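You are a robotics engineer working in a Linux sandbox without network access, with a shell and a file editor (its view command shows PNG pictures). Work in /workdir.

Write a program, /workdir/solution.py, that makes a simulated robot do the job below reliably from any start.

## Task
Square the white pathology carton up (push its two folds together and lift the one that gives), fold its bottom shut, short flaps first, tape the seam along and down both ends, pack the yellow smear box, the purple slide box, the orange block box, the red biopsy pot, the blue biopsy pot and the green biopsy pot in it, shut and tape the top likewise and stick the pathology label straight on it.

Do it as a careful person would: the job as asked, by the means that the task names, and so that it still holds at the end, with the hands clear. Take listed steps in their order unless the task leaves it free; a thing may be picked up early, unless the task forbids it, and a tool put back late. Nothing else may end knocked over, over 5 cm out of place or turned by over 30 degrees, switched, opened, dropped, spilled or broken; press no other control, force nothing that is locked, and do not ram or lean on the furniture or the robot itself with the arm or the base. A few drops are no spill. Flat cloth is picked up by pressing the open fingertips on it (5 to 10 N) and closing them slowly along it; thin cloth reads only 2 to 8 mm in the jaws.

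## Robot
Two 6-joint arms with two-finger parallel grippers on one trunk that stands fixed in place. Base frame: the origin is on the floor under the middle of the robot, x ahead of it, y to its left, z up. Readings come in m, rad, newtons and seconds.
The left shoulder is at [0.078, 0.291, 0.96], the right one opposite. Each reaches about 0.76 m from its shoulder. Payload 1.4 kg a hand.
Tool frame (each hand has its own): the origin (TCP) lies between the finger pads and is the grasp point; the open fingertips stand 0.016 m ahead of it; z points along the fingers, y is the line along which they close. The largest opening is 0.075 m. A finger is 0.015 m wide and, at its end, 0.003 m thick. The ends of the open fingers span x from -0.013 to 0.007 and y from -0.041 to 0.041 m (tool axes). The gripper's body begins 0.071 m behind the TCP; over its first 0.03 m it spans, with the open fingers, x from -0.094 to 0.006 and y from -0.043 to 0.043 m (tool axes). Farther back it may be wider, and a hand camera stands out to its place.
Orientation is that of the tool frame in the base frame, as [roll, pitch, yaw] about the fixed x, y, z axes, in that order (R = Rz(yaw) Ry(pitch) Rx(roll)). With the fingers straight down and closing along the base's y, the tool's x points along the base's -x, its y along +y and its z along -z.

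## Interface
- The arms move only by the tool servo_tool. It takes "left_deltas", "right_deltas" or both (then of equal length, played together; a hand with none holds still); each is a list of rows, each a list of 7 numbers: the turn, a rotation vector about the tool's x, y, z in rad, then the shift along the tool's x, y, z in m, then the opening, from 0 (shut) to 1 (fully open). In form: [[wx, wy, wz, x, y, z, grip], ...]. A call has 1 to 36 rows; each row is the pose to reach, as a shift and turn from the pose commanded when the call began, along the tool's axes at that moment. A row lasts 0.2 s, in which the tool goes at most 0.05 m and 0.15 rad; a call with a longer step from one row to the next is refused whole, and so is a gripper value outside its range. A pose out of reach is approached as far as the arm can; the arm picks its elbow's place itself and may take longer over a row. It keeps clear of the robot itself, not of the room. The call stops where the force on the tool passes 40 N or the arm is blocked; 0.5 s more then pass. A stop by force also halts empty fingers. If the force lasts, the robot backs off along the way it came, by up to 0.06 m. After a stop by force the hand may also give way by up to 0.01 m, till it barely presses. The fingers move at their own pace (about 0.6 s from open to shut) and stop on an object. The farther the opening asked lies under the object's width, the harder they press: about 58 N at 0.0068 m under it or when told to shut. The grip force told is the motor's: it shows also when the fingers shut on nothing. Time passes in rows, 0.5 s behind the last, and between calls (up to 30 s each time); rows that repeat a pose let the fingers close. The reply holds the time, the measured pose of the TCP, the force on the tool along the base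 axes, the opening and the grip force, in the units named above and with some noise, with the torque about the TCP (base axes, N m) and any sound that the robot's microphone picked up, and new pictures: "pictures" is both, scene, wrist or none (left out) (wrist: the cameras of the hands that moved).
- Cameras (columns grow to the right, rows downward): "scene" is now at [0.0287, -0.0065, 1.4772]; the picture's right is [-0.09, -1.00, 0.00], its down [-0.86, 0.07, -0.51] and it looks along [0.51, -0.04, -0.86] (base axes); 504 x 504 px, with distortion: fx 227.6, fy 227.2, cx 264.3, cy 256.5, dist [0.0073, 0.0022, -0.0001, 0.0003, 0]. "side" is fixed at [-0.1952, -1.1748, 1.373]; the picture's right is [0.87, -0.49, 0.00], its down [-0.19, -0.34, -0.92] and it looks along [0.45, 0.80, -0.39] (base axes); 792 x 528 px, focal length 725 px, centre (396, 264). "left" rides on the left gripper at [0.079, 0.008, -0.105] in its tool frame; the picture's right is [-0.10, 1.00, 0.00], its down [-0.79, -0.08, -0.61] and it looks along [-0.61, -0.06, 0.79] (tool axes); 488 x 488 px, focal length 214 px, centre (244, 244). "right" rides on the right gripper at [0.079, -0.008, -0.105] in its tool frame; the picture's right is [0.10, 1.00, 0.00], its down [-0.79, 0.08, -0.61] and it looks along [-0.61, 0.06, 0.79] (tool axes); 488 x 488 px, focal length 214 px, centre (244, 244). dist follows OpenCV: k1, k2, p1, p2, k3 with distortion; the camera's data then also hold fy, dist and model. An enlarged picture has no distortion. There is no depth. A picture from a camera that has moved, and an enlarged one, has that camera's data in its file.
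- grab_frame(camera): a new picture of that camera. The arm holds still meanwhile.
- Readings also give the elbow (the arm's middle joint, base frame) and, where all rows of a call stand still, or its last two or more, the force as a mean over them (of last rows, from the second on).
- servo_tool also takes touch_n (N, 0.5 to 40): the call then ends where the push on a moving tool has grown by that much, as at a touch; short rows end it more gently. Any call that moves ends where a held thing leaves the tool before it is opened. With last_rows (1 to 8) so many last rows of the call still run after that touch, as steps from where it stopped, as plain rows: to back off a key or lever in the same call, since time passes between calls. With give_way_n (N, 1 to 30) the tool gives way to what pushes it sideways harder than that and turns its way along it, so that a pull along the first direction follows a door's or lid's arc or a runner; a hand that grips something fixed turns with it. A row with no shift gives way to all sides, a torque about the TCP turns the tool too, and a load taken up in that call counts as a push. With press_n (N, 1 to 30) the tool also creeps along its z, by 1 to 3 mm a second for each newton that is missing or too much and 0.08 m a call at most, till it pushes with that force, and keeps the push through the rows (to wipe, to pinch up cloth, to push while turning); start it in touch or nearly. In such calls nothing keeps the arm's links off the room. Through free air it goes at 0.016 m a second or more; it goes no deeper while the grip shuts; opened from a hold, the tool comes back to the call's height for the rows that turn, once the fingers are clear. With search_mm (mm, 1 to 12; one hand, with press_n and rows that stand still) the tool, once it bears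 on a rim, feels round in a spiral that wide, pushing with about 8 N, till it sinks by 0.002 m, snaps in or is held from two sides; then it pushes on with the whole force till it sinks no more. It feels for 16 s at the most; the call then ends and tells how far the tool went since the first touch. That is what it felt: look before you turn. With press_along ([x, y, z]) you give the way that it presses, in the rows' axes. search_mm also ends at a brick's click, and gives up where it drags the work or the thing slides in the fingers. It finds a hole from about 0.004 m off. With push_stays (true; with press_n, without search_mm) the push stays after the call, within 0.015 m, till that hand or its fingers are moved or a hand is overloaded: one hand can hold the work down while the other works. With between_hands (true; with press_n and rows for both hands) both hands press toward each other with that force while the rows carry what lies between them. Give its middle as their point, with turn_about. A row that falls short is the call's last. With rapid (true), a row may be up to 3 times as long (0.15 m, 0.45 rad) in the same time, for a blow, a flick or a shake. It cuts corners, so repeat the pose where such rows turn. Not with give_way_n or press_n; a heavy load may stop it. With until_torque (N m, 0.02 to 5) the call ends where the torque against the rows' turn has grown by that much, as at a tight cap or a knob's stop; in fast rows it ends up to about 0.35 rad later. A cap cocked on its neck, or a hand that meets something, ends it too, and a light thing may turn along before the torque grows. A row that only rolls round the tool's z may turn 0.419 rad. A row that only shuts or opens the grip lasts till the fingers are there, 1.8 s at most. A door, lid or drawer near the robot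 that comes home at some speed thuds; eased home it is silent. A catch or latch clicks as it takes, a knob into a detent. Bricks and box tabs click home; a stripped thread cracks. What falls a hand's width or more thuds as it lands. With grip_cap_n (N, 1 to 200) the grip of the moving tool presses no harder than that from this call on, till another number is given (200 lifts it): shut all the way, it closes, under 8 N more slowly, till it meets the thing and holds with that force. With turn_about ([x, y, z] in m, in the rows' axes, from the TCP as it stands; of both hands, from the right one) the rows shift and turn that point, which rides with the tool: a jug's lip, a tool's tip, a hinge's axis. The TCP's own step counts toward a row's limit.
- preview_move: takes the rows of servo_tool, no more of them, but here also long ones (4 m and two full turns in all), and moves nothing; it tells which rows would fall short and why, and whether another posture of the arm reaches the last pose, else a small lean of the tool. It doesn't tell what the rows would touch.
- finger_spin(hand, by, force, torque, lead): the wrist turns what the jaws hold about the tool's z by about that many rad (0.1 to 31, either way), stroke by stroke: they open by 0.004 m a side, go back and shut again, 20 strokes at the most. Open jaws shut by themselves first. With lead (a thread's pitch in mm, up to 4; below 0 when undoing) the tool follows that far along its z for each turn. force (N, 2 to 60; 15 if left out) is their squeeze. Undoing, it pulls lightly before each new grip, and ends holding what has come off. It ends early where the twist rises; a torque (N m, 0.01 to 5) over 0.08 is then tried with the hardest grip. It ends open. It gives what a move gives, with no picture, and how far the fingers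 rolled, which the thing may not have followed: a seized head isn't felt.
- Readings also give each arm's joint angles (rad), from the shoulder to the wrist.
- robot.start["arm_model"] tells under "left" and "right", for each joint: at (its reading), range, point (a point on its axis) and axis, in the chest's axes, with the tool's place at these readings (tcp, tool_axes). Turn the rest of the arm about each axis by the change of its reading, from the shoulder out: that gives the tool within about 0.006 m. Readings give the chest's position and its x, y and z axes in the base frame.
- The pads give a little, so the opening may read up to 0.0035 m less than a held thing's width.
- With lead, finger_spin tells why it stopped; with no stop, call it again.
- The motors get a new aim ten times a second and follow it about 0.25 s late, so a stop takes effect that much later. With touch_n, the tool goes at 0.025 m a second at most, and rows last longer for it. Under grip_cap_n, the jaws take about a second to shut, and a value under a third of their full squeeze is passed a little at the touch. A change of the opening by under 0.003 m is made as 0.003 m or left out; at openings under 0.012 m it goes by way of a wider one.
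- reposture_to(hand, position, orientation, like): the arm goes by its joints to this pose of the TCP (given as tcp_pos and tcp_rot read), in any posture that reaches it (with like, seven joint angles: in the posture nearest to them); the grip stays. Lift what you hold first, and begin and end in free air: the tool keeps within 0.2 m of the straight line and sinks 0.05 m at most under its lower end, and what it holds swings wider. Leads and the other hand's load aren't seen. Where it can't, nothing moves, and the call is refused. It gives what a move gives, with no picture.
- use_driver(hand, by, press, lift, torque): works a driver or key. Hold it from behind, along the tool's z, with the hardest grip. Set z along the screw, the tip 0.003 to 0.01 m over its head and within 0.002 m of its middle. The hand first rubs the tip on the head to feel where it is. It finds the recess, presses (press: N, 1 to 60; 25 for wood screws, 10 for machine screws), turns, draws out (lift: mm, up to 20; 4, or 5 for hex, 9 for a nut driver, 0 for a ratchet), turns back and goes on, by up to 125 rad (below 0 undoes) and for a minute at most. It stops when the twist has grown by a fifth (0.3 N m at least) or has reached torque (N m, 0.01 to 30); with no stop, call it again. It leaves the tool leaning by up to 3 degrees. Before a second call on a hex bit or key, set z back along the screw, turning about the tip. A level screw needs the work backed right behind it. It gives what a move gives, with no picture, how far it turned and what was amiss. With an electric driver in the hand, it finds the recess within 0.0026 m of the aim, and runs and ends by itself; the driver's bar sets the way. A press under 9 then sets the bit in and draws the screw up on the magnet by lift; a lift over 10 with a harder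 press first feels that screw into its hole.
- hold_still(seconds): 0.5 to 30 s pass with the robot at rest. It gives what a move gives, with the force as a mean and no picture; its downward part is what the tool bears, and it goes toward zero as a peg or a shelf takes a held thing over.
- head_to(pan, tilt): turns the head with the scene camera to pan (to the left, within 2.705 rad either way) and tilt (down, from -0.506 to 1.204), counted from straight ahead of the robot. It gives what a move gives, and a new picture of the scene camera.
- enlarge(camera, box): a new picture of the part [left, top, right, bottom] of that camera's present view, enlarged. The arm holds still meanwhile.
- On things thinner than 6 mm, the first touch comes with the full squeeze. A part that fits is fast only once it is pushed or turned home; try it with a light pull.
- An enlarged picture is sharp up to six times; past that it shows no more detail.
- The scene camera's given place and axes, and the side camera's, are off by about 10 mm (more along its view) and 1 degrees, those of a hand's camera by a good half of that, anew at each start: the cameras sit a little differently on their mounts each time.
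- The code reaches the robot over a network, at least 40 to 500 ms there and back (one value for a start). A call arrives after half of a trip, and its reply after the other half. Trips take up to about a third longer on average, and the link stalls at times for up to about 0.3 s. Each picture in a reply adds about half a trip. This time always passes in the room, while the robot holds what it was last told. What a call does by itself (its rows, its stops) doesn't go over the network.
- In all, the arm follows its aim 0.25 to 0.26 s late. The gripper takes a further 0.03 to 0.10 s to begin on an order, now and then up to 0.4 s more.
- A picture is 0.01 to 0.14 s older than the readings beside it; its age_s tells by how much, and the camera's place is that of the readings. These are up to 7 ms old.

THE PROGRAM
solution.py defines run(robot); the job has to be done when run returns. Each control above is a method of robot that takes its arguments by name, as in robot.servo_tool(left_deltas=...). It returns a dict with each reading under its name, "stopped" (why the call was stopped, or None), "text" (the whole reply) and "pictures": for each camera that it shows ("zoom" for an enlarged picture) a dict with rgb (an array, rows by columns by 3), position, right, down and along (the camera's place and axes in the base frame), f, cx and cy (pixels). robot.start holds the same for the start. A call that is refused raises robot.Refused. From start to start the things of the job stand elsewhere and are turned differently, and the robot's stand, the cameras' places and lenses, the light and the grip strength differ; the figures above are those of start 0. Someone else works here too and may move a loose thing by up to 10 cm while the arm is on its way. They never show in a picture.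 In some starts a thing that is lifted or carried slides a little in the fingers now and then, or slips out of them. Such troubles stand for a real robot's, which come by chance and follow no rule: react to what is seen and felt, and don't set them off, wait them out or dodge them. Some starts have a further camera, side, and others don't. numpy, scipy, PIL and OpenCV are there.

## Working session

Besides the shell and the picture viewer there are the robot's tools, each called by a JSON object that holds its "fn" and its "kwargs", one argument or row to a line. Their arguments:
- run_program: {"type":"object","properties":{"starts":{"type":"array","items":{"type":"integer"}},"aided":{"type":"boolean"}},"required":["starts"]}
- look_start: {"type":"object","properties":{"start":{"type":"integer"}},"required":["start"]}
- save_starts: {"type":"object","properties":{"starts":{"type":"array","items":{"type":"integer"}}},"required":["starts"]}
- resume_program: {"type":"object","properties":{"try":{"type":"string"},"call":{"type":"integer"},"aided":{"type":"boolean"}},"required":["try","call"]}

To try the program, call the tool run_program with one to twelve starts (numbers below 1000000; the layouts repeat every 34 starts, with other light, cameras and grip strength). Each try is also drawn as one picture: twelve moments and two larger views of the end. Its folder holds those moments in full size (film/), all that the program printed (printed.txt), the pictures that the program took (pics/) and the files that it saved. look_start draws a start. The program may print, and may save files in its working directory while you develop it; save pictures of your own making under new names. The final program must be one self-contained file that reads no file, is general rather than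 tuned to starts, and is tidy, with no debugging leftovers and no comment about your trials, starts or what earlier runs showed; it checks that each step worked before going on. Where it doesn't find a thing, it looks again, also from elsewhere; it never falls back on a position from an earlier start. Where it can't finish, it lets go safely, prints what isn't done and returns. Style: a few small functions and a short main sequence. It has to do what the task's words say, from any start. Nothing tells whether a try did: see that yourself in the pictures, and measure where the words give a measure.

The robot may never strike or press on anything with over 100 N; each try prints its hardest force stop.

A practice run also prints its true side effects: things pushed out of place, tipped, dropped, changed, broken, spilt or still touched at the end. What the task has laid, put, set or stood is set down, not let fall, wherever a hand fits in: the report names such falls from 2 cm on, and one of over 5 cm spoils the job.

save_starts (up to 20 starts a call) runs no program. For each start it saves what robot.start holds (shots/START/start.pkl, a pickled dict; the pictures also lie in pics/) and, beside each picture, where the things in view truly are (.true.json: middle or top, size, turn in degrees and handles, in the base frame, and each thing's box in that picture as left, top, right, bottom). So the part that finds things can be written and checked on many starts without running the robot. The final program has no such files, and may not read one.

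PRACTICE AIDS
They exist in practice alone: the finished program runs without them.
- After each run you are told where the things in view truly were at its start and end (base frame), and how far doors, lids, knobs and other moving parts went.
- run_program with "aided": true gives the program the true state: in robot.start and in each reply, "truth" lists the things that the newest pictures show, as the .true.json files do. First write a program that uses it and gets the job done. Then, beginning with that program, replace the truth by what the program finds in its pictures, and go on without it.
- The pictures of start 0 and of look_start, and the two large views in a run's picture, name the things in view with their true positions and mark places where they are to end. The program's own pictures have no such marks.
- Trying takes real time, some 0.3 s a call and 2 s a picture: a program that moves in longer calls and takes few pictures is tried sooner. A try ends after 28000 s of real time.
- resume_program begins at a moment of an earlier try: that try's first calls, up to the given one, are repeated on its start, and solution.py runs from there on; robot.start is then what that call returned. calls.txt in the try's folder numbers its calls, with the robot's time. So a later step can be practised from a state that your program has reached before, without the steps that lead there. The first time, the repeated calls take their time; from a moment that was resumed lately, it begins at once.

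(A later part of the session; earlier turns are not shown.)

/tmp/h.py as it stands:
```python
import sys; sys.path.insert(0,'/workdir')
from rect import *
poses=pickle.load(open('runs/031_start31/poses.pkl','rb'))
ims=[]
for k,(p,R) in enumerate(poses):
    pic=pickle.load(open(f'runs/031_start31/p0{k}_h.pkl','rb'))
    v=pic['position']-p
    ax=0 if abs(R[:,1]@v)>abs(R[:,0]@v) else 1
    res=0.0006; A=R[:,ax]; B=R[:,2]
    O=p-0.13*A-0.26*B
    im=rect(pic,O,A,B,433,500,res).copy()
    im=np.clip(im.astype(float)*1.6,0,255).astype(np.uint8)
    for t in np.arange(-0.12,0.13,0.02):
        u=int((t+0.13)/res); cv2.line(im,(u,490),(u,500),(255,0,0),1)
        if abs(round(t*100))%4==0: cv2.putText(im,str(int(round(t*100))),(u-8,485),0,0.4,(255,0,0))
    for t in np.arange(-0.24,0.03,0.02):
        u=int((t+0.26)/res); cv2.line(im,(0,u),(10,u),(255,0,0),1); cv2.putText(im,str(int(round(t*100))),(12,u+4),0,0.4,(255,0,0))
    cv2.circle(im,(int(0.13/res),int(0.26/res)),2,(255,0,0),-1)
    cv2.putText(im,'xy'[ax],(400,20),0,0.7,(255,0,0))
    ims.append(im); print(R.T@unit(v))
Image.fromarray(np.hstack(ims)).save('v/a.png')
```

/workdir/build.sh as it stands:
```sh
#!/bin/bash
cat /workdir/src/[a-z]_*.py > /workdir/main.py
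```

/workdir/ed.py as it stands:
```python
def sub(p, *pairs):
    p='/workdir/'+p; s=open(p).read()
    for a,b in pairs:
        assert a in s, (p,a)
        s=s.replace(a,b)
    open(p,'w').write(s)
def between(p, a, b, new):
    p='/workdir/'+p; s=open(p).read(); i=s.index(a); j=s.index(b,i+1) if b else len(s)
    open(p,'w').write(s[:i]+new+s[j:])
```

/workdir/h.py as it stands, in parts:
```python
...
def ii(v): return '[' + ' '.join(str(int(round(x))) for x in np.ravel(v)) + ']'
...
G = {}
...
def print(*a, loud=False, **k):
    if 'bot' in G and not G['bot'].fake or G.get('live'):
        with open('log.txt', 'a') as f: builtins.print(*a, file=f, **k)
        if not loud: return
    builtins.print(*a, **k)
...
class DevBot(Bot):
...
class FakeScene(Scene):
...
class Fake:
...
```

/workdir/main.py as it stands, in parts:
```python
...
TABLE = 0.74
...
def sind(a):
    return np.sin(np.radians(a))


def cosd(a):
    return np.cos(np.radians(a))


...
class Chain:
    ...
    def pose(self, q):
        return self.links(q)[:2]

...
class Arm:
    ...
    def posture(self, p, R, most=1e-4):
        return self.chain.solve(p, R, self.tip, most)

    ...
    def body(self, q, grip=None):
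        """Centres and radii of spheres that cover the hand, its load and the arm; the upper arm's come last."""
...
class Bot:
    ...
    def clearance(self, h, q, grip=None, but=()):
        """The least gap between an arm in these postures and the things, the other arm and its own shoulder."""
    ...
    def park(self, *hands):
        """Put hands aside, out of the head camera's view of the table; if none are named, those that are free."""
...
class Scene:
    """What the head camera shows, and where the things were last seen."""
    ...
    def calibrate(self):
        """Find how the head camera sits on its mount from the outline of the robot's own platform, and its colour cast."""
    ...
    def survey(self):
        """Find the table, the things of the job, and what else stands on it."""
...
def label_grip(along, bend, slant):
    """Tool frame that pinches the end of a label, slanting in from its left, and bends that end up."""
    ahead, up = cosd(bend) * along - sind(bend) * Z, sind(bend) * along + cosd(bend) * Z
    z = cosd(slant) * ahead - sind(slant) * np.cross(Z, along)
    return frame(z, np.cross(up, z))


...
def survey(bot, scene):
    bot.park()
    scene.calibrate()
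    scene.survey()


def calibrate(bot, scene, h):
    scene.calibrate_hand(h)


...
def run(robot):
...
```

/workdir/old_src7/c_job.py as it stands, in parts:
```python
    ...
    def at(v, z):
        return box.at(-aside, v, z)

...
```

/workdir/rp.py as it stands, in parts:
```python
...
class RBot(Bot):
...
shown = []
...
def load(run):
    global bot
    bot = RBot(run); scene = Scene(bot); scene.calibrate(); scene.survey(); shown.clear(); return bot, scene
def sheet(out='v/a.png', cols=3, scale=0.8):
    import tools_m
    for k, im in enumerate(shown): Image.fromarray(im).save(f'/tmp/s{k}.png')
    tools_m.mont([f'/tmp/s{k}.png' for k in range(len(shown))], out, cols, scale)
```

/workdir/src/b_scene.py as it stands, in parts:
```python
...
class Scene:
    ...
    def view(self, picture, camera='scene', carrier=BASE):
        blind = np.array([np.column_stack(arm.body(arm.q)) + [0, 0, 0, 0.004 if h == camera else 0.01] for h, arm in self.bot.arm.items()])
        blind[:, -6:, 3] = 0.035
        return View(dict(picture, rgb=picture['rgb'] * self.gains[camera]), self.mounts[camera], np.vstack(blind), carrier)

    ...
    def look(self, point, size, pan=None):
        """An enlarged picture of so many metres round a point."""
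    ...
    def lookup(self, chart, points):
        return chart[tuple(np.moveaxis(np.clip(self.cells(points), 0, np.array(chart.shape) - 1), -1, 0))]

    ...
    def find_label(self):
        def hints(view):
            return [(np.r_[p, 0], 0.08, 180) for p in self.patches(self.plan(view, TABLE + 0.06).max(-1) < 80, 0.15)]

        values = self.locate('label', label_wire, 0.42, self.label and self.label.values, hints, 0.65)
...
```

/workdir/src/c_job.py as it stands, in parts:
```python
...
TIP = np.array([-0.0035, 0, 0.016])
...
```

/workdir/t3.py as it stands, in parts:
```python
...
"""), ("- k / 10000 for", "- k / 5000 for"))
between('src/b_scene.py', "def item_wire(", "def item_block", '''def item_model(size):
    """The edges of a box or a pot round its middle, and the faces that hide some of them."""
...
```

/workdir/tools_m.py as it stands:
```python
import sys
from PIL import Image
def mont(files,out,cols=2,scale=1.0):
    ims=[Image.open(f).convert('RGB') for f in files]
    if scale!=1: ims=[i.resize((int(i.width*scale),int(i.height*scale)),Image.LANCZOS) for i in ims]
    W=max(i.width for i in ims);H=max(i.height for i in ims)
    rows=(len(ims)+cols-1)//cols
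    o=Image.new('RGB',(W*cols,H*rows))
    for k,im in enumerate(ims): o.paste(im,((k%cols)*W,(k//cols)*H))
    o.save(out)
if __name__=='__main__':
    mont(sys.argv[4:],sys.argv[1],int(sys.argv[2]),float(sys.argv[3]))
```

```bash
cd /workdir && grep -n "def view" -A6 old_src17/b_scene.py; grep -n "def locate" -A32 old_src17/b_scene.py; tail -8 runs/118_start53/log.txt | cut -c1-300; ls runs/118_start53 | tail -20
```

```text
166:    def view(self, picture, camera='scene', carrier=BASE):
167-        blind = np.vstack([np.column_stack(arm.body(arm.q)) + [0, 0, 0, 0.004 if h == camera else 0.01] for h, arm in self.bot.arm.items()])
168-        return View(dict(picture, rgb=picture['rgb'] * self.gains[camera]), self.mounts[camera], blind, carrier)
169-
170-    def hand_view(self, h):
171-        arm = self.bot.arm[h]
172-        view = self.view(self.bot.call('grab_frame', camera=h)['pictures'][h], h, arm.reading)
304:    def locate(self, name, wire, size, last, hints, proves, spread=()):
305-        """Fit a wire model where the thing was last, then there again with the hands aside, then at the hints from wide pictures."""
306-        def guesses():
307-            if last is not None:
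308-                yield last
309-                self.bot.park()
310-                yield last
311-            for pan in (0, -0.5, 0.5):
312-                view = self.look([0.45, 0, TABLE], 1.6, pan)
313-                for hint in hints(view):
314-                    yield view.search(wire, *hint)
315-
316-        for guess in guesses():
317-            view = self.look(wire(guess)[0].mean((0, 1)), size)
318-            values, seen, found = fit(wire, view.search(wire, guess, 0.028, 9), [0.01, 0.01, 4, *spread], [view], (7, 4, 3))
319-            dev("fit", name, view, wire, values, seen, found)
320-            values = proves(view, values, found.sum() / (seen.sum() + 4))
321-            if values is not None:
322-                return values
323-        raise Unseen(f'the {name} is not seen')
324-
325-    def find_flat(self):
326-        def hints(view):
327-            plan = self.plan(view, TABLE)
328-            return [(np.r_[p, 0, 0], 0.06, 90) for p in self.patches(pale(plan) & (plan.max(-1) > 140) & self.near, 0.25)]
329-
330-        def proves(view, values, share):
331-            if self.box is None:
332-                ways = [values, values + [0, 0, 180, 0]]
333-                values = min(ways, key=lambda way: view.sample(view.tone, view.project(flat_wire(way)[0][::3].reshape(2, 4, 3).mean(1))).sum())
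334-            elif share < 0.9 and self.pried:
335-                fits = [fit(flat_wire, view.search(flat_wire, np.r_[self.box.values, gape], 0.1, 24), [0.01, 0.01, 4, 0.2 + min(gape, 4)], [view], (7, 4, 3))
336-                        for gape in (0, 5, 10, 16, 24, 33, 44, 56, 70)]
   fit 48 label 0.96/136 [309 -401 -27] 
   bend 64 10 0.0
   fit 49 close 0.96/98 [307 -396 -27 -3] 
   bend 64 10 0.0
   bend 64 10 0.0
   bend 64 10 0.0
   NOTE 340 labeltest ["right hand out of reach, approached as far as the arm can: row 1 (row 1: the arm would meet the robot's body; short by 0.006 m and 0.017 rad)"]
   50 at l[-12 0 -17]   51 shut l[-12 0 -17]   52 up l[-12 0 -17]FAIL labeltest labeltes:2313 shows_la:1139 look:837 view:155 view:823 setting an array element with a sequence. The requested array has an inhomogeneous shape after 1 dimensions. The detected shape was (2,) + inhomogeneous part. call 3
p045_fit_carton2.pkl
p045_fit_carton2.png
p046_carried.pkl
p046_carried.png
p047_fit_carton2.pkl
p047_fit_carton2.png
p048_fit_label.pkl
p048_fit_label.png
p049_fit_close.pkl
p049_fit_close.png
p050_at.pkl
p050_at.png
p051_shut.pkl
p051_shut.png
p052_up.pkl
p052_up.png
pics
printed.txt
solution.py
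trace.txt
```

```bash
cd /workdir && python - <<'E'
from ed import *
sub('src/b_scene.py',("""        blind = np.array([np.column_stack(arm.body(arm.q)) + [0, 0, 0, 0.004 if h == camera else 0.01] for h, arm in self.bot.arm.items()])
        blind[:, -6:, 3] = 0.035
""","""        blind = [np.column_stack(arm.body(arm.q)) + [0, 0, 0, 0.004 if h == camera else 0.01] for h, arm in self.bot.arm.items()]
        for spheres in blind:
            spheres[-6:, 3] = 0.035
"""))
E
ls runs/118_start1005/pics | head -80; cat rp.py; python tools_m.py v/a.png 3 0.6 runs/118_start53/p050_at.png runs/118_start53/p051_shut.png runs/118_start53/p052_up.png; grep -n labeltest runs/118_start53/trace.txt | cut -c1-200
```

```text
000_left.json
000_left.png
000_right.json
000_right.png
000_scene.json
000_scene.png
000_side.json
000_side.png
004_scene.json
004_scene.png
005_zoom.json
005_zoom.png
006_scene.json
006_scene.png
007_zoom.json
007_zoom.png
008_scene.json
008_scene.png
009_zoom.json
009_zoom.png
010_scene.json
010_scene.png
011_zoom.json
011_zoom.png
012_scene.json
012_scene.png
013_zoom.json
013_zoom.png
014_scene.json
014_scene.png
015_zoom.json
015_zoom.png
016_scene.json
016_scene.png
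017_zoom.json
017_zoom.png
018_scene.json
018_scene.png
019_zoom.json
019_zoom.png
020_scene.json
020_scene.png
021_zoom.json
021_zoom.png
022_scene.json
022_scene.png
023_zoom.json
023_zoom.png
024_scene.json
024_scene.png
025_zoom.json
025_zoom.png
026_scene.json
026_scene.png
027_zoom.json
027_zoom.png
028_scene.json
028_scene.png
029_zoom.json
029_zoom.png
030_scene.json
030_scene.png
031_zoom.json
031_zoom.png
032_scene.json
032_scene.png
033_zoom.json
033_zoom.png
034_scene.json
034_scene.png
035_zoom.json
035_zoom.png
036_scene.json
036_scene.png
037_zoom.json
037_zoom.png
038_scene.json
038_scene.png
039_zoom.json
039_zoom.png
"""replay vision on the pictures of a plain run"""
import sys, json, glob, os
from PIL import Image
import h
from h import *
class RBot(Bot):
    fake = False
    def __init__(s, run):
        Bot.__init__(s, Fake(pickle.load(open('/workdir/shots/0/start.pkl', 'rb'))))
        s.run = run; s.k = 0; s.stage = ''; s.pn = 0
        s.files = sorted(glob.glob(run + '/pics/*.png'), key=lambda f: int(os.path.basename(f).split('_')[0]))
        for hh, side in ENDS:
            out = yawed(55 * side); a = s.arm[hh]; a.q = a.wanted = a.posture(np.array([0.25, 0.57 * side, 1.0]), lean(out[:, 0], out[:, 1], 15))
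    def park(s, *a): pass
    def pic(s, kind):
        for f in s.files:
            n, c = os.path.basename(f)[:-4].split('_')
            if int(n) > s.k and c == kind:
                s.k = int(n); d = {k: np.array(v) if isinstance(v, list) else v for k, v in json.load(open(f[:-4] + '.json')).items()}; d['rgb'] = np.array(Image.open(f).convert('RGB')); return d
    def call(s, name, **kw):
        kind = {'head_to': 'scene', 'enlarge': 'zoom'}.get(name) or kw['camera']
        return {'pictures': {kind: s.pic(kind)}}
shown = []
def dev(tag, *x):
    if tag == 'fit':
        name, view, wire, values, seen, found = x
        builtins.print('fit', bot.k, name, f'{found.sum() / (seen.sum() + 1e-9):.2f}/{seen.sum():.0f}', ii(values * np.r_[1000, 1000, np.ones(len(values) - 2)])); shown.append(draw(view, wire(values)))
m.dev = dev
def load(run):
    global bot
    bot = RBot(run); scene = Scene(bot); scene.calibrate(); scene.survey(); shown.clear(); return bot, scene
def sheet(out='v/a.png', cols=3, scale=0.8):
    import tools_m
    for k, im in enumerate(shown): Image.fromarray(im).save(f'/tmp/s{k}.png')
    tools_m.mont([f'/tmp/s{k}.png' for k in range(len(shown))], out, cols, scale)
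206:330 labeltest take_lab:2176 r[258 -576 965]e[3 0 -21]F[0 0 0]w45 q[-103 16 161 107 148 -1][-2 2 5 -5 -6 -1] 
207:331 labeltest take_lab:2176 r[251 -576 983]e[-3 0 -3]F[0 0 0]w45 q[-102 14 157 112 153 -1][-1 0 1 0 -1 -1] 
208:332 labeltest take_lab:2176 r[275 -363 856]e[9 8 -19]F[0 0 0]w60 q[-43 -65 275 55 165 169][-4 8 6 -12 -11 0] 
209:334 labeltest take_lab:2176 r[271 -373 872]e[5 -2 -4]F[0 0 0]w60 q[-41 -76 274 61 173 170][-2 -3 5 -7 -3 0] 
210:335 labeltest take_lab:2176 r[262 -361 851]e[-1 6 -21]F[0 0 0]w60 q[-40 -70 277 60 170 172][-4 5 6 -8 -7 1] 
211:336 labeltest take_lab:2176 r[264 -361 864]e[0 6 -9]F[0 0 0]w60 q[-40 -76 275 64 171 169][-3 -1 4 -4 -6 -2] 
212:337 labeltest take_lab:2176 r[262 -366 870]e[-1 1 -3]F[0 0 0]w60 q[-37 -76 272 67 176 170][0 -1 1 -1 -1 -1] 
213:338 labeltest take_lab:2176 r[264 -367 874]e[0 -1 1]F[0 0 0]w60 q[-37 -75 271 68 177 171][0 0 0 0 0 0] 
214:339 labeltest take_lab:2178 r[290 -376 807]e[15 4 0]F[0 0 0]w60 q[-36 -37 286 15 177 170][7 8 -4 -3 3 5] 
215:340 labeltest take_lab:2179 r[280 -379 801]e[4 2 -6]F[0 0 0]w60 q[-40 -38 288 15 176 167][3 8 -1 -3 1 2] 
216:341 labeltest take_lab:2179 r[263 -387 822]e[-12 -7 15]F[0 0 0]w60 q[-45 -59 288 33 178 161][-2 -14 -2 14 4 -5] 
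217:343 labeltest take_lab:2181 r[260 -387 821]e[-15 -7 14]F[0 0 0]w26 q[-45 -59 288 34 178 160][-2 -14 -2 15 4 -5] 
218:344 labeltest take_lab:2182 r[261 -388 833]e[-15 -7 17]F[0 0 0]w26 q[-45 -63 284 41 179 160][-2 -14 -3 15 4 -5] 
219:345 labeltest take_lab:2183 r[260 -388 835]e[-16 -7 16]F[0 0 0]w0 q[-45 -65 284 43 179 160][-2 -14 -2 15 5 -5] 
220:347 labeltest take_lab:2185 r[267 -393 956]e[-36 1 19]F[0 0 0]w0 q[-46 -69 236 95 179 159][-2 -15 -2 16 6 -5] 
221:349 labeltest labeltes:2312 r[281 -393 933]e[-21 1 -4]F[0 0 0]w0 q[-45 -56 237 88 177 161][-1 -2 -1 9 3 -4] 
222:350 labeltest labeltes:2312 r[301 -396 937]e[-2 -2 0]F[0 0 0]w0 q[-44 -54 238 80 174 165][0 0 -1 1 1 0] 
223:351 labeltest labeltes:2312 r[254 -576 985]e[0 0 0]F[0 0 0]w0 q[-101 14 156 112 153 0][0 0 0 0 -1 0] 
```

View /workdir/v/a.png

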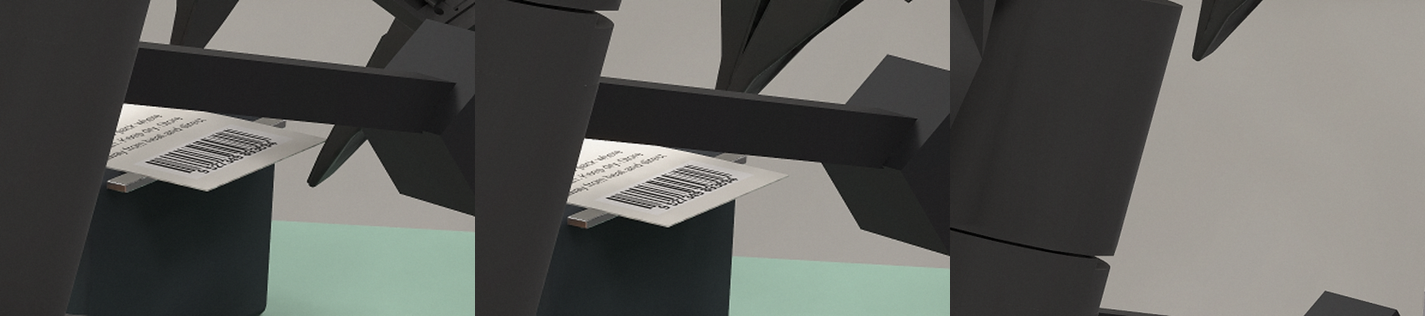

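```bash
cd /workdir && grep -h "out of reach, appr" runs/*/log.txt runs/*/printed.txt 2>/dev/null | sort | uniq | cut -c1-260 | head -50; sed -n 338,343p runs/118_start53/calls.txt | cut -c1-300
```

```text
   NOTE 100 square ["right hand out of reach, approached as far as the arm can: row 8 (row 8: the arm would meet the robot's body; short by 0.003 m and 0.017 rad)"]
   NOTE 101 square ["right hand out of reach, approached as far as the arm can: row 9 (row 9: the arm would meet the robot's body; short by 0.008 m and 0.017 rad)"]
   NOTE 102 slide ["right hand out of reach, approached as far as the arm can: row 16 (row 16: the arm would meet the robot's body; short by 0.006 m and 0.0 rad)"]
   NOTE 106 slide ["right hand out of reach, approached as far as the arm can: row 1 (row 1: the arm would meet the robot's body; short by 0.01 m and 0.035 rad)"]
   NOTE 107 slide ["right hand out of reach, approached as far as the arm can: row 1 (row 1: the arm would meet the robot's body; short by 0.012 m and 0.052 rad)"]
   NOTE 108 slide ["right hand out of reach, approached as far as the arm can: row 1 (row 1: the arm would meet the robot's body; short by 0.006 m and 0.017 rad)"]
   NOTE 109 slide ["right hand out of reach, approached as far as the arm can: row 1 (row 1: the arm would meet the robot's body; short by 0.006 m and 0.017 rad)"]
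   NOTE 110 slide ["right hand out of reach, approached as far as the arm can: row 1 (row 1: the arm would meet the robot's body; short by 0.007 m and 0.0 rad)"]
   NOTE 147 square ['right hand out of reach, approached as far as the arm can: row 1 (row 1: joint 3 at its end (1 is at the shoulder); short by 0.006 m and 0.017 rad)']
   NOTE 161 square ["right hand out of reach, approached as far as the arm can: row 7 (row 7: the arm would meet the robot's body; short by 0.009 m and 0.035 rad)"]
   NOTE 176 square ['right hand out of reach, approached as far as the arm can: row 1 (row 1: joint 3 at its end (1 is at the shoulder); short by 0.011 m and 0.017 rad)']
   NOTE 340 labeltest ["right hand out of reach, approached as far as the arm can: row 1 (row 1: the arm would meet the robot's body; short by 0.006 m and 0.017 rad)"]
   NOTE 396 longs ['left hand out of reach, approached as far as the arm can: row 3 (row 3: joint 4 at its end (1 is at the shoulder); short by 0.01 m and 0.052 rad)']
   NOTE 413 longs ['left hand out of reach, approached as far as the arm can: row 1 (row 1: joint 4 at its end (1 is at the shoulder); short by 0.035 m and 0.035 rad)']
338 574.8 s servo_tool
339 577.4 s servo_tool
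340 578.6 s servo_tool
341 580.0 s servo_tool
342 580.4 s enlarge
343 582.4 s servo_tool
```

```bash
cd /workdir && cat > t34.py <<'E'
from rp import *
import rp
bot = RBot('runs/118_start1005'); rp.bot = bot; scene = Scene(bot); scene.calibrate()
print(scene.gains)
orig = Scene.patches
k=[0]
def patches(self, mask, size):
    r = list(orig(self, mask, size)); print(size, r)
    if size == 0.15:
        shown.append(np.uint8(np.dstack([mask * 255, self.table * 100, mask * 0])))
    return r
Scene.patches = patches
op = Scene.plan
def plan(self, view, z):
    p = op(self, view, z)
    if abs(z - TABLE - 0.06) < 1e-6: shown.append(np.uint8(p.clip(0,255)))
    return p
Scene.plan = plan
m.dev = lambda *a: None
try: scene.survey()
except Trouble as e: print(e)
sheet(cols=2, scale=1.3)
E
python t34.py
```

```text
{'scene': array([0.941, 0.988, 1.037]), 'left': array([1., 1., 1.]), 'right': array([1., 1., 1.])}
0.25 [array([0.324, 0.026]), array([0.372, 0.302]), array([ 0.368, -0.398])]
0.06 [array([ 0.42 , -0.214]), array([ 0.32 , -0.234]), array([0.42 , 0.518])]
0.15 [array([ 0.996, -0.346]), array([ 0.996, -0.166]), array([ 0.996, -0.526])]
0.15 [array([0.9 , 0.57]), array([0.516, 0.578]), array([0.696, 0.578])]
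0.15 [array([ 0.904, -0.49 ]), array([ 0.724, -0.506]), array([ 0.544, -0.49 ])]
the label is not seen
```

View /workdir/v/a.png

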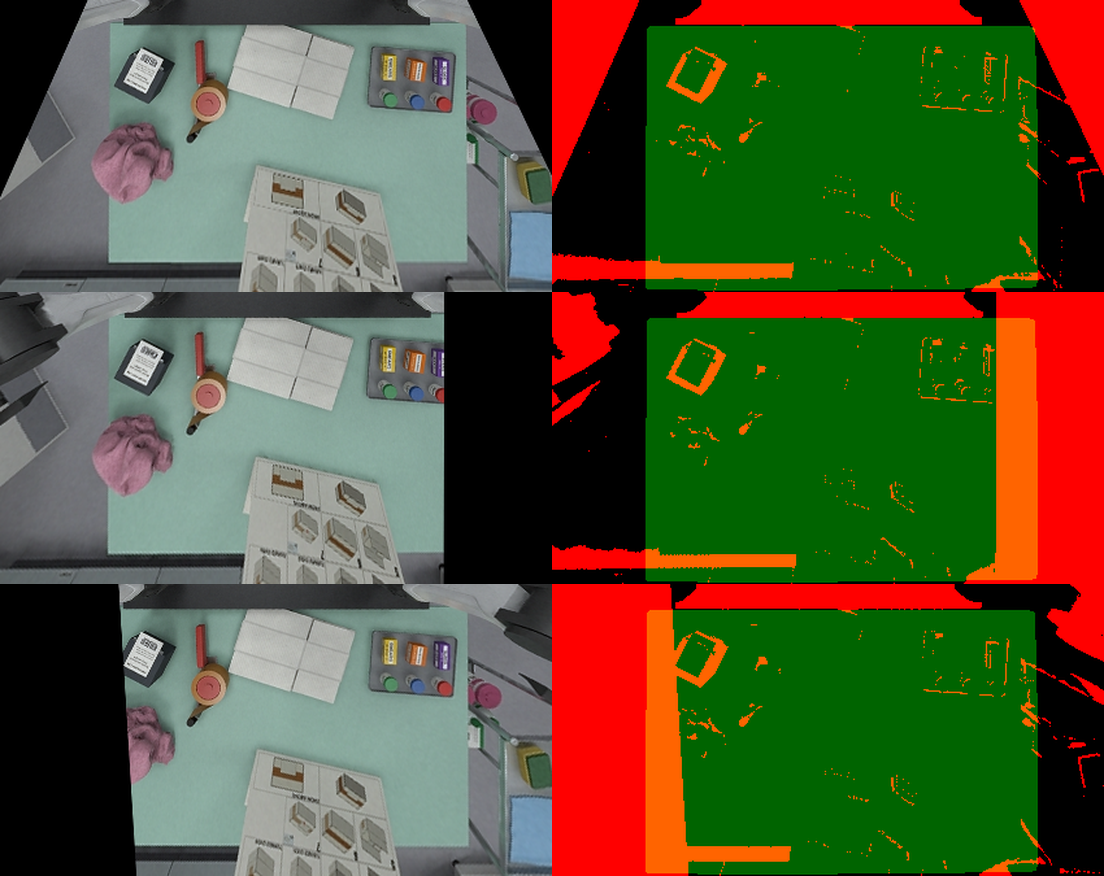

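```bash
cd /workdir && python - <<'E'
from ed import *
sub('src/b_scene.py',("""            return [(np.r_[p, 0], 0.08, 180) for p in self.patches(self.plan(view, TABLE + 0.06).max(-1) < 80, 0.15)]
""","""            light = self.plan(view, TABLE + 0.06).max(-1)
            return [(np.r_[p, 0], 0.08, 180) for p in self.patches((light > 0) & (light < 85) & self.near, 0.15)]
"""))
E
./build.sh; cat > t34.py <<'E'
from rp import *
import rp, multiprocessing
m.dev = lambda *a: None
def one(run):
    n = int(run.split('start')[1]) % 34
    D = pickle.load(open(f'/workdir/fake/{n}.pkl', 'rb'))
    try:
        bot = RBot(run); rp.bot = bot; scene = Scene(bot); scene.calibrate()
        class Stop(Exception): pass
        def stop(): raise Stop
        scene.find_flat = stop
        try: scene.survey()
        except Stop: pass
        view = scene.look([0.45, 0, TABLE], 1.6, 0)
    except Exception as e: return run + ' ' + str(e)
    out = run
    light = scene.plan(view, TABLE + 0.06).max(-1)
    for th in (80, 85, 95):
        mask = (light > 0) & (light < th) & scene.near
        fill = cv2.blur((mask & scene.table).astype(np.float32), (39, 39))
        ps = list(scene.patches(mask, 0.15))
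        out += ' | ' + ' '.join(f"{np.abs(p - D['label'].top[:2]).max()*100:.0f}:{scene.lookup(fill, np.r_[p,0]):.2f}" for p in ps)
    return out
runs = sorted(glob.glob('runs/11[0-8]_*'))
with multiprocessing.Pool(2) as pool:
    for o in pool.map(one, runs): print(o)
E
OMP_NUM_THREADS=1 python t34.py 2>&1 | cut -c6-120
```

```text
110_start39 'NoneType' object is not subscriptable
110_start40 'NoneType' object is not subscriptable
110_start43 'NoneType' object is not subscriptable
110_start49 'NoneType' object is not subscriptable
110_start54 'NoneType' object is not subscriptable
110_start55 'NoneType' object is not subscriptable
110_start57 'NoneType' object is not subscriptable
110_start59 'NoneType' object is not subscriptable
110_start60 'NoneType' object is not subscriptable
110_start62 'NoneType' object is not subscriptable
110_start66 'NoneType' object is not subscriptable
110_start67 'NoneType' object is not subscriptable
111_start101 'NoneType' object is not subscriptable
111_start69 'NoneType' object is not subscriptable
111_start71 'NoneType' object is not subscriptable
111_start74 'NoneType' object is not subscriptable
111_start77 'NoneType' object is not subscriptable
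111_start87 'NoneType' object is not subscriptable
111_start88 'NoneType' object is not subscriptable
111_start89 'NoneType' object is not subscriptable
111_start91 'NoneType' object is not subscriptable
111_start93 'NoneType' object is not subscriptable
111_start96 'NoneType' object is not subscriptable
111_start99 'NoneType' object is not subscriptable
112_start106 'NoneType' object is not subscriptable
112_start109 'NoneType' object is not subscriptable
112_start110 'NoneType' object is not subscriptable
112_start112 'NoneType' object is not subscriptable
112_start113 'NoneType' object is not subscriptable
112_start115 'NoneType' object is not subscriptable
112_start116 'NoneType' object is not subscriptable
112_start118 'NoneType' object is not subscriptable
112_start119 'NoneType' object is not subscriptable
112_start120 'NoneType' object is not subscriptable
112_start124 'NoneType' object is not subscriptable
112_start126 'NoneType' object is not subscriptable
113_start106 'NoneType' object is not subscriptable
113_start110 'NoneType' object is not subscriptable
113_start111 'NoneType' object is not subscriptable
113_start116 'NoneType' object is not subscriptable
113_start120 'NoneType' object is not subscriptable
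113_start121 'NoneType' object is not subscriptable
113_start123 'NoneType' object is not subscriptable
113_start124 'NoneType' object is not subscriptable
113_start129 'NoneType' object is not subscriptable
113_start130 'NoneType' object is not subscriptable
113_start131 'NoneType' object is not subscriptable
113_start132 'NoneType' object is not subscriptable
114_start132 'NoneType' object is not subscriptable
115_start1000 | 2:0.49 | 2:0.50 | 2:0.51 20:0.21 97:0.19
115_start1001 | 2:0.43 | 2:0.44 | 2:0.48 20:0.20 94:0.17
115_start1002 | 3:0.47 | 3:0.48 | 3:0.50 20:0.21
115_start1003 | 1:0.38 | 1:0.39 | 1:0.41 21:0.23
115_start1004 | 2:0.42 | 2:0.44 | 2:0.46 19:0.18
115_start1005 | 2:0.36 | 2:0.38 | 2:0.40 87:0.28 24:0.22
115_start1006 | 2:0.39 | 2:0.41 | 2:0.45 78:0.24
115_start1007 | 2:0.48 | 2:0.49 20:0.15 | 1:0.51 19:0.23 84:0.18
115_start1008 | 2:0.50 | 2:0.52 | 5:0.57 88:0.20 15:0.16
115_start1009 | 2:0.45 | 2:0.47 | 2:0.49 97:0.17
115_start1010 | 2:0.44 | 2:0.45 25:0.15 | 2:0.48 24:0.25 96:0.24
115_start1011 | 1:0.32 | 6:0.35 | 7:0.40
116_start1009 'NoneType' object is not subscriptable
117_start1009 'NoneType' object is not subscriptable
118_start1005 | 2:0.36 | 2:0.38 | 2:0.41 87:0.27 24:0.22
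118_start1006 | 2:0.38 | 2:0.41 | 2:0.45 78:0.24 20:0.16
118_start1009 | 2:0.45 | 2:0.48 | 2:0.49 97:0.17
118_start1010 | 2:0.44 | 2:0.45 | 2:0.48 25:0.25 96:0.24
118_start53 | 2:0.36 | 2:0.37 | 2:0.39 87:0.19
118_start6 | 2:0.45 | 2:0.47 | 2:0.48 85:0.25 20:0.19
```

```bash
cd /workdir && cat > t35.py <<'E'
import h
from h import *
m.dev = lambda *a: None
def setup(n):
    r = Fake(pickle.load(open(f'/workdir/shots/{n}/start.pkl', 'rb'))); bot = DevBot(r); r.bot = bot; scene = FakeScene(bot); scene.layout = n; G.update(bot=bot, scene=scene); scene.survey()
    os.environ['NOROUTE'] = '1'; bot.park(); return bot, scene
def opts(bot, scene, bend, slant):
    arm = bot.arm['right']; arm.tip = TIP; label = scene.label
    R = label_grip(label.U, bend, slant)
    p = label.at(0.014 * cosd(bend) + 0.018 * sind(bend) - 0.057, 0, 0.018 * cosd(bend) - 0.014 * sind(bend))
    way = [(p - back * R[:, 2] + up * Z, R, 0.8) for back, up in ((0.04, 0.03), (0.03, 0), (0, 0))]
    qs = [arm.posture(*pose[:2]) for pose in way + [(p + 0.13 * Z + 0.03 * label.U, R)]]
    if any(q is None for q in qs): return None
    return max(q[2] for q in qs), min(map(arm.chain.slack, qs)), bot.clearance('right', np.array(qs), 0.8, ['feeder']).min()
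if __name__ == '__main__':
  for n in range(34):
    bot, scene = setup(n); bot.things.pop('carton')
    if n == 0: builtins.print(bot.arm['right'].chain.low, bot.arm['right'].chain.high)
    for bend, slant in itertools.product((40, 48, 56, 64, 72), (10, 0, 22)):
        o = opts(bot, scene, bend, slant)
        if o and o[1] > 0.08 and o[2] > 0.005: break
    else: o = None
    builtins.print(n, ii(scene.label.values * [1000, 1000, 1]), bend, slant, o and np.round(o, 3))
    if not o or o[0] > 2.7:
        for bend in (40, 48, 56, 64, 72, 80):
            builtins.print('    ', bend, *[f'{s}:' + ('-' if not o else f'{o[0]:.2f}/{o[1]:.2f}/{o[2]*1000:.0f}') for s in (-45, -30, -15, 0, 10, 22, 35, 50) for o in [opts(bot, scene, bend, s)]])
E
OMP_NUM_THREADS=1 python t35.py; grep -n "def turn_box" -A22 src/c_job.py
```

```text
[-2.583 -1.536  0.035 -1.536  0.035 -2.059] [3.019 2.059 3.054 1.536 3.107 2.059]
0 [476 -505 -20] 40 10 [2.612 0.442 0.053]
1 [490 -444 5] 40 10 [2.526 0.528 0.053]
2 [455 -513 -9] 40 10 [2.588 0.466 0.053]
3 [495 -456 -16] 40 10 [2.623 0.431 0.053]
4 [379 -579 29] 40 10 [1.732 0.653 0.053]
5 [454 -371 4] 40 10 [2.816 0.239 0.053]
     40 -45:1.78/0.44/41 -30:2.17/0.56/52 -15:2.46/0.59/53 0:2.70/0.35/54 10:2.82/0.24/53 22:2.89/0.17/52 35:2.88/0.18/47 50:2.75/0.24/22
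     48 -45:1.72/0.37/41 -30:2.08/0.67/51 -15:2.35/0.70/53 0:2.58/0.48/54 10:2.68/0.37/53 22:2.75/0.31/52 35:2.75/0.31/49 50:2.63/0.23/20
     56 -45:1.66/0.26/42 -30:1.98/0.62/51 -15:2.23/0.82/53 0:2.44/0.62/55 10:2.53/0.52/54 22:2.60/0.46/52 35:2.60/0.45/50 50:2.51/0.23/18
     64 -45:1.58/0.14/43 -30:1.88/0.46/52 -15:2.11/0.68/54 0:2.29/0.77/56 10:2.38/0.68/54 22:2.44/0.61/53 35:2.45/0.51/51 50:2.39/0.24/15
     72 -45:- -30:1.77/0.30/53 -15:1.98/0.50/55 0:2.14/0.63/57 10:2.22/0.70/55 22:2.28/0.67/54 35:2.30/0.51/50 50:2.26/0.25/13
     80 -45:- -30:1.65/0.14/54 -15:1.84/0.32/56 0:1.99/0.45/58 10:2.06/0.51/57 22:2.12/0.56/55 35:2.15/0.50/49 50:2.12/0.27/10
6 [416 -459 15] 40 10 [2.526 0.529 0.053]
7 [527 -405 0] 40 10 [2.521 0.533 0.053]
8 [427 -543 -16] 40 10 [2.638 0.416 0.053]
9 [490 -513 -16] 40 10 [2.529 0.526 0.053]
10 [410 -512 17] 40 10 [2.286 0.758 0.053]
11 [464 -540 0] 40 10 [2.368 0.687 0.053]
12 [400 -431 17] 40 10 [2.623 0.431 0.053]
13 [485 -514 -11] 40 10 [2.511 0.543 0.053]
14 [495 -501 9] 40 10 [2.284 0.77  0.053]
15 [464 -390 0] 40 10 [2.776 0.278 0.053]
     40 -45:1.78/0.44/41 -30:2.16/0.57/52 -15:2.45/0.60/53 0:2.68/0.38/54 10:2.78/0.28/53 22:2.83/0.22/52 35:2.81/0.24/47 50:2.67/0.21/23
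     48 -45:1.71/0.43/41 -30:2.06/0.67/51 -15:2.33/0.72/53 0:2.54/0.51/54 10:2.64/0.42/53 22:2.70/0.36/52 35:2.68/0.37/49 50:2.55/0.20/21
     56 -45:1.64/0.30/42 -30:1.96/0.65/51 -15:2.20/0.85/53 0:2.40/0.65/55 10:2.49/0.57/54 22:2.54/0.51/52 35:2.53/0.47/50 50:2.43/0.20/19
     64 -45:1.55/0.17/43 -30:1.85/0.48/52 -15:2.07/0.68/54 0:2.25/0.81/56 10:2.33/0.73/54 22:2.38/0.64/53 35:2.38/0.47/50 50:2.31/0.21/17
     72 -45:- -30:1.73/0.31/53 -15:1.94/0.50/55 0:2.09/0.63/57 10:2.16/0.68/55 22:2.21/0.64/54 35:2.23/0.47/50 50:2.18/0.22/15
     80 -45:- -30:1.60/0.14/54 -15:1.79/0.31/56 0:1.93/0.43/58 10:2.00/0.49/57 22:2.05/0.53/55 35:2.07/0.47/49 50:2.04/0.24/12
16 [486 -575 17] 40 10 [1.857 0.801 0.053]
17 [430 -520 -31] 40 10 [2.752 0.303 0.053]
     40 -45:2.10/0.45/41 -30:2.39/0.66/52 -15:2.61/0.45/53 0:2.73/0.33/54 10:2.75/0.30/53 22:2.71/0.33/52 35:2.58/0.10/33 50:-
     48 -45:2.01/0.52/41 -30:2.28/0.75/51 -15:2.48/0.58/53 0:2.59/0.47/54 10:2.60/0.45/53 22:2.57/0.33/52 35:2.44/0.10/34 50:-
     56 -45:1.91/0.59/42 -30:2.15/0.81/51 -15:2.33/0.71/53 0:2.43/0.59/55 10:2.44/0.49/54 22:2.41/0.33/52 35:2.30/0.11/35 50:-
     64 -45:1.81/0.53/43 -30:2.02/0.72/52 -15:2.18/0.71/54 0:2.26/0.59/56 10:2.27/0.49/54 22:2.24/0.33/53 35:2.16/0.12/35 50:-
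     72 -45:1.70/0.36/44 -30:1.89/0.53/53 -15:2.02/0.61/55 0:2.09/0.59/57 10:2.10/0.49/55 22:2.08/0.34/54 35:2.00/0.14/35 50:-
     80 -45:1.59/0.19/47 -30:1.75/0.34/54 -15:1.86/0.41/56 0:1.92/0.43/58 10:1.93/0.43/57 22:1.91/0.35/55 35:1.84/0.17/33 50:-
18 [476 -475 -10] 40 10 [2.631 0.424 0.053]
19 [309 -401 -27] 64 10 [2.867 0.187 0.02 ]
     40 -45:2.61/0.44/-15 -30:2.91/0.14/-12 -15:- 0:- 10:- 22:- 35:- 50:-
     48 -45:2.57/0.49/-7 -30:2.84/0.22/-7 -15:- 0:- 10:- 22:- 35:- 50:-
     56 -45:2.52/0.54/1 -30:2.75/0.30/-4 -15:2.93/0.13/-3 0:3.00/0.05/8 10:3.00/0.06/10 22:- 35:- 50:-
     64 -45:2.46/0.53/6 -30:2.67/0.39/0 -15:2.81/0.24/7 0:2.87/0.18/14 10:2.87/0.19/20 22:- 35:- 50:-
     72 -45:2.40/0.44/13 -30:2.57/0.48/5 -15:2.69/0.36/16 0:2.75/0.31/21 10:2.74/0.32/29 22:2.68/0.06/38 35:- 50:-
     80 -45:2.33/0.35/16 -30:2.48/0.46/12 -15:2.58/0.48/22 0:2.62/0.44/29 10:2.61/0.38/38 22:2.56/0.12/48 35:- 50:-
20 [364 -340 0] 48 0 [2.943 0.111 0.053]
     40 -45:2.26/0.44/41 -30:2.59/0.47/47 -15:2.86/0.20/40 0:- 10:- 22:- 35:- 50:-
     48 -45:2.22/0.51/41 -30:2.52/0.54/51 -15:2.76/0.29/53 0:2.94/0.11/53 10:3.01/0.04/40 22:- 35:2.97/0.06/42 50:-
     56 -45:2.17/0.43/42 -30:2.44/0.61/51 -15:2.66/0.39/53 0:2.82/0.24/55 10:2.88/0.18/54 22:2.90/0.15/52 35:2.85/0.10/50 50:-
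     64 -45:2.12/0.35/43 -30:2.36/0.58/52 -15:2.55/0.50/54 0:2.69/0.36/56 10:2.74/0.31/54 22:2.76/0.29/53 35:2.72/0.14/50 50:-
     72 -45:2.06/0.26/44 -30:2.27/0.46/53 -15:2.44/0.59/55 0:2.56/0.49/57 10:2.61/0.45/55 22:2.62/0.43/54 35:2.59/0.17/50 50:-
     80 -45:1.99/0.18/47 -30:2.18/0.34/54 -15:2.32/0.45/56 0:2.43/0.52/58 10:2.47/0.54/57 22:2.49/0.46/55 35:2.46/0.21/49 50:-
21 [462 -538 -1] 40 10 [2.394 0.661 0.053]
22 [463 -528 -1] 40 10 [2.426 0.628 0.053]
23 [492 -554 9] 40 10 [2.097 0.925 0.053]
24 [399 -506 -14] 40 10 [2.802 0.252 0.053]
     40 -45:1.70/0.36/41 -30:2.10/0.56/52 -15:2.41/0.64/53 0:2.67/0.38/54 10:2.80/0.25/53 22:2.90/0.16/52 35:2.91/0.14/47 50:2.81/0.24/22
     48 -45:1.65/0.27/41 -30:2.02/0.66/51 -15:2.31/0.75/53 0:2.55/0.50/54 10:2.67/0.38/53 22:2.76/0.29/52 35:2.79/0.27/49 50:2.70/0.34/20
     56 -45:1.59/0.17/42 -30:1.93/0.55/51 -15:2.20/0.81/53 0:2.42/0.64/55 10:2.53/0.53/54 22:2.62/0.44/52 35:2.64/0.41/50 50:2.58/0.34/18
     64 -45:1.52/0.07/43 -30:1.83/0.40/52 -15:2.08/0.64/54 0:2.27/0.78/56 10:2.38/0.68/54 22:2.46/0.59/53 35:2.49/0.56/50 50:2.45/0.35/16
     72 -45:- -30:1.73/0.25/53 -15:1.95/0.47/55 0:2.13/0.63/57 10:2.22/0.70/55 22:2.30/0.74/54 35:2.34/0.58/50 50:2.33/0.35/13
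     80 -45:- -30:1.61/0.10/54 -15:1.82/0.30/56 0:1.99/0.44/58 10:2.07/0.52/57 22:2.15/0.59/55 35:2.20/0.58/48 50:2.19/0.36/11
25 [552 -393 -24] 40 10 [2.412 0.215 0.053]
26 [395 -444 26] 40 10 [2.41  0.644 0.053]
27 [491 -474 -6] 40 10 [2.555 0.5   0.053]
28 [466 -449 -17] 40 10 [2.743 0.311 0.053]
     40 -45:2.00/0.44/41 -30:2.31/0.64/52 -15:2.55/0.50/53 0:2.70/0.36/54 10:2.74/0.31/53 22:2.73/0.33/52 35:2.63/0.22/46 50:-
     48 -45:1.91/0.52/41 -30:2.20/0.72/51 -15:2.42/0.63/53 0:2.56/0.50/54 10:2.60/0.46/53 22:2.58/0.42/52 35:2.49/0.21/46 50:-
     56 -45:1.81/0.59/42 -30:2.08/0.80/51 -15:2.28/0.78/53 0:2.40/0.65/55 10:2.44/0.57/54 22:2.42/0.42/52 35:2.34/0.22/44 50:-
     64 -45:1.71/0.43/43 -30:1.95/0.65/52 -15:2.12/0.78/54 0:2.23/0.65/56 10:2.27/0.56/54 22:2.26/0.42/53 35:2.19/0.22/42 50:-
     72 -45:1.60/0.26/44 -30:1.82/0.46/53 -15:1.97/0.58/55 0:2.06/0.63/57 10:2.09/0.56/55 22:2.09/0.42/54 35:2.04/0.24/40 50:-
     80 -45:1.49/0.09/47 -30:1.68/0.27/54 -15:1.81/0.37/56 0:1.89/0.42/58 10:1.92/0.43/57 22:1.92/0.42/55 35:1.88/0.25/37 50:-
29 [537 -508 -13] 40 10 [2.357 0.666 0.053]
30 [382 -413 18] 40 10 [2.7   0.354 0.051]
     40 -45:- -30:1.81/0.24/52 -15:2.17/0.64/53 0:2.50/0.56/54 10:2.70/0.35/51 22:2.93/0.13/50 35:- 50:-
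     48 -45:- -30:1.79/0.21/51 -15:2.13/0.60/53 0:2.44/0.62/54 10:2.63/0.43/53 22:2.84/0.21/52 35:- 50:-
     56 -45:- -30:1.76/0.17/51 -15:2.08/0.51/53 0:2.37/0.69/55 10:2.54/0.51/54 22:2.74/0.31/52 35:2.91/0.14/51 50:-
     64 -45:- -30:1.71/0.11/52 -15:2.02/0.42/54 0:2.29/0.68/56 10:2.45/0.60/54 22:2.64/0.42/53 35:2.80/0.25/51 50:2.92/0.14/27
     72 -45:- -30:- -15:1.94/0.32/55 0:2.20/0.56/57 10:2.36/0.70/55 22:2.52/0.53/54 35:2.68/0.37/52 50:2.80/0.25/25
     80 -45:- -30:- -15:1.86/0.21/56 0:2.11/0.44/58 10:2.25/0.58/57 22:2.41/0.64/55 35:2.56/0.49/53 50:2.69/0.37/23
31 [340 -571 18] 40 10 [2.065 0.665 0.053]
32 [399 -418 8] 40 10 [2.814 0.241 0.053]
     40 -45:- -30:1.99/0.54/52 -15:2.33/0.64/53 0:2.63/0.42/54 10:2.81/0.24/53 22:2.98/0.07/52 35:- 50:-
     48 -45:- -30:1.94/0.45/51 -15:2.26/0.77/53 0:2.54/0.51/54 10:2.71/0.35/53 22:2.87/0.19/52 35:2.97/0.08/49 50:2.98/0.07/19
     56 -45:- -30:1.88/0.35/51 -15:2.18/0.67/53 0:2.44/0.62/55 10:2.59/0.46/54 22:2.74/0.32/52 35:2.84/0.21/50 50:2.86/0.19/17
     64 -45:- -30:1.81/0.25/52 -15:2.09/0.53/54 0:2.33/0.72/56 10:2.47/0.59/54 22:2.61/0.45/53 35:2.70/0.35/51 50:2.73/0.32/15
     72 -45:- -30:1.73/0.15/53 -15:2.00/0.40/55 0:2.22/0.61/57 10:2.34/0.71/55 22:2.47/0.59/54 35:2.56/0.49/50 50:2.62/0.44/13
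     80 -45:- -30:1.64/0.04/54 -15:1.89/0.27/56 0:2.10/0.46/58 10:2.22/0.57/57 22:2.34/0.68/55 35:2.43/0.62/49 50:2.50/0.56/10
33 [469 -428 -30] 40 10 [2.704 0.193 0.053]
     40 -45:2.42/0.54/41 -30:2.63/0.43/52 -15:2.75/0.31/53 0:2.76/0.29/54 10:2.70/0.19/53 22:- 35:- 50:-
     48 -45:2.32/0.58/41 -30:2.51/0.54/51 -15:2.62/0.44/53 0:2.62/0.32/54 10:2.56/0.18/53 22:- 35:- 50:-
     56 -45:2.21/0.63/42 -30:2.39/0.58/51 -15:2.47/0.47/53 0:2.46/0.32/55 10:2.41/0.19/54 22:- 35:- 50:-
     64 -45:2.11/0.67/43 -30:2.25/0.59/52 -15:2.32/0.47/54 0:2.30/0.32/56 10:2.24/0.19/54 22:- 35:- 50:-
     72 -45:2.00/0.70/44 -30:2.11/0.59/53 -15:2.15/0.47/55 0:2.13/0.33/57 10:2.08/0.21/55 22:1.99/0.04/54 35:- 50:-
     80 -45:1.89/0.53/47 -30:1.97/0.55/54 -15:2.00/0.47/56 0:1.97/0.34/58 10:1.92/0.22/57 22:1.82/0.07/55 35:- 50:-
481:def turn_box(bot, scene):
482-    """Slide the shut carton round to where the right hand can lay the label along it, clear of the tape gun's own place."""
483-    shift_box(bot, scene, LABELLING, 0.035, avoid=gun_blocks(scene.home).values())
```

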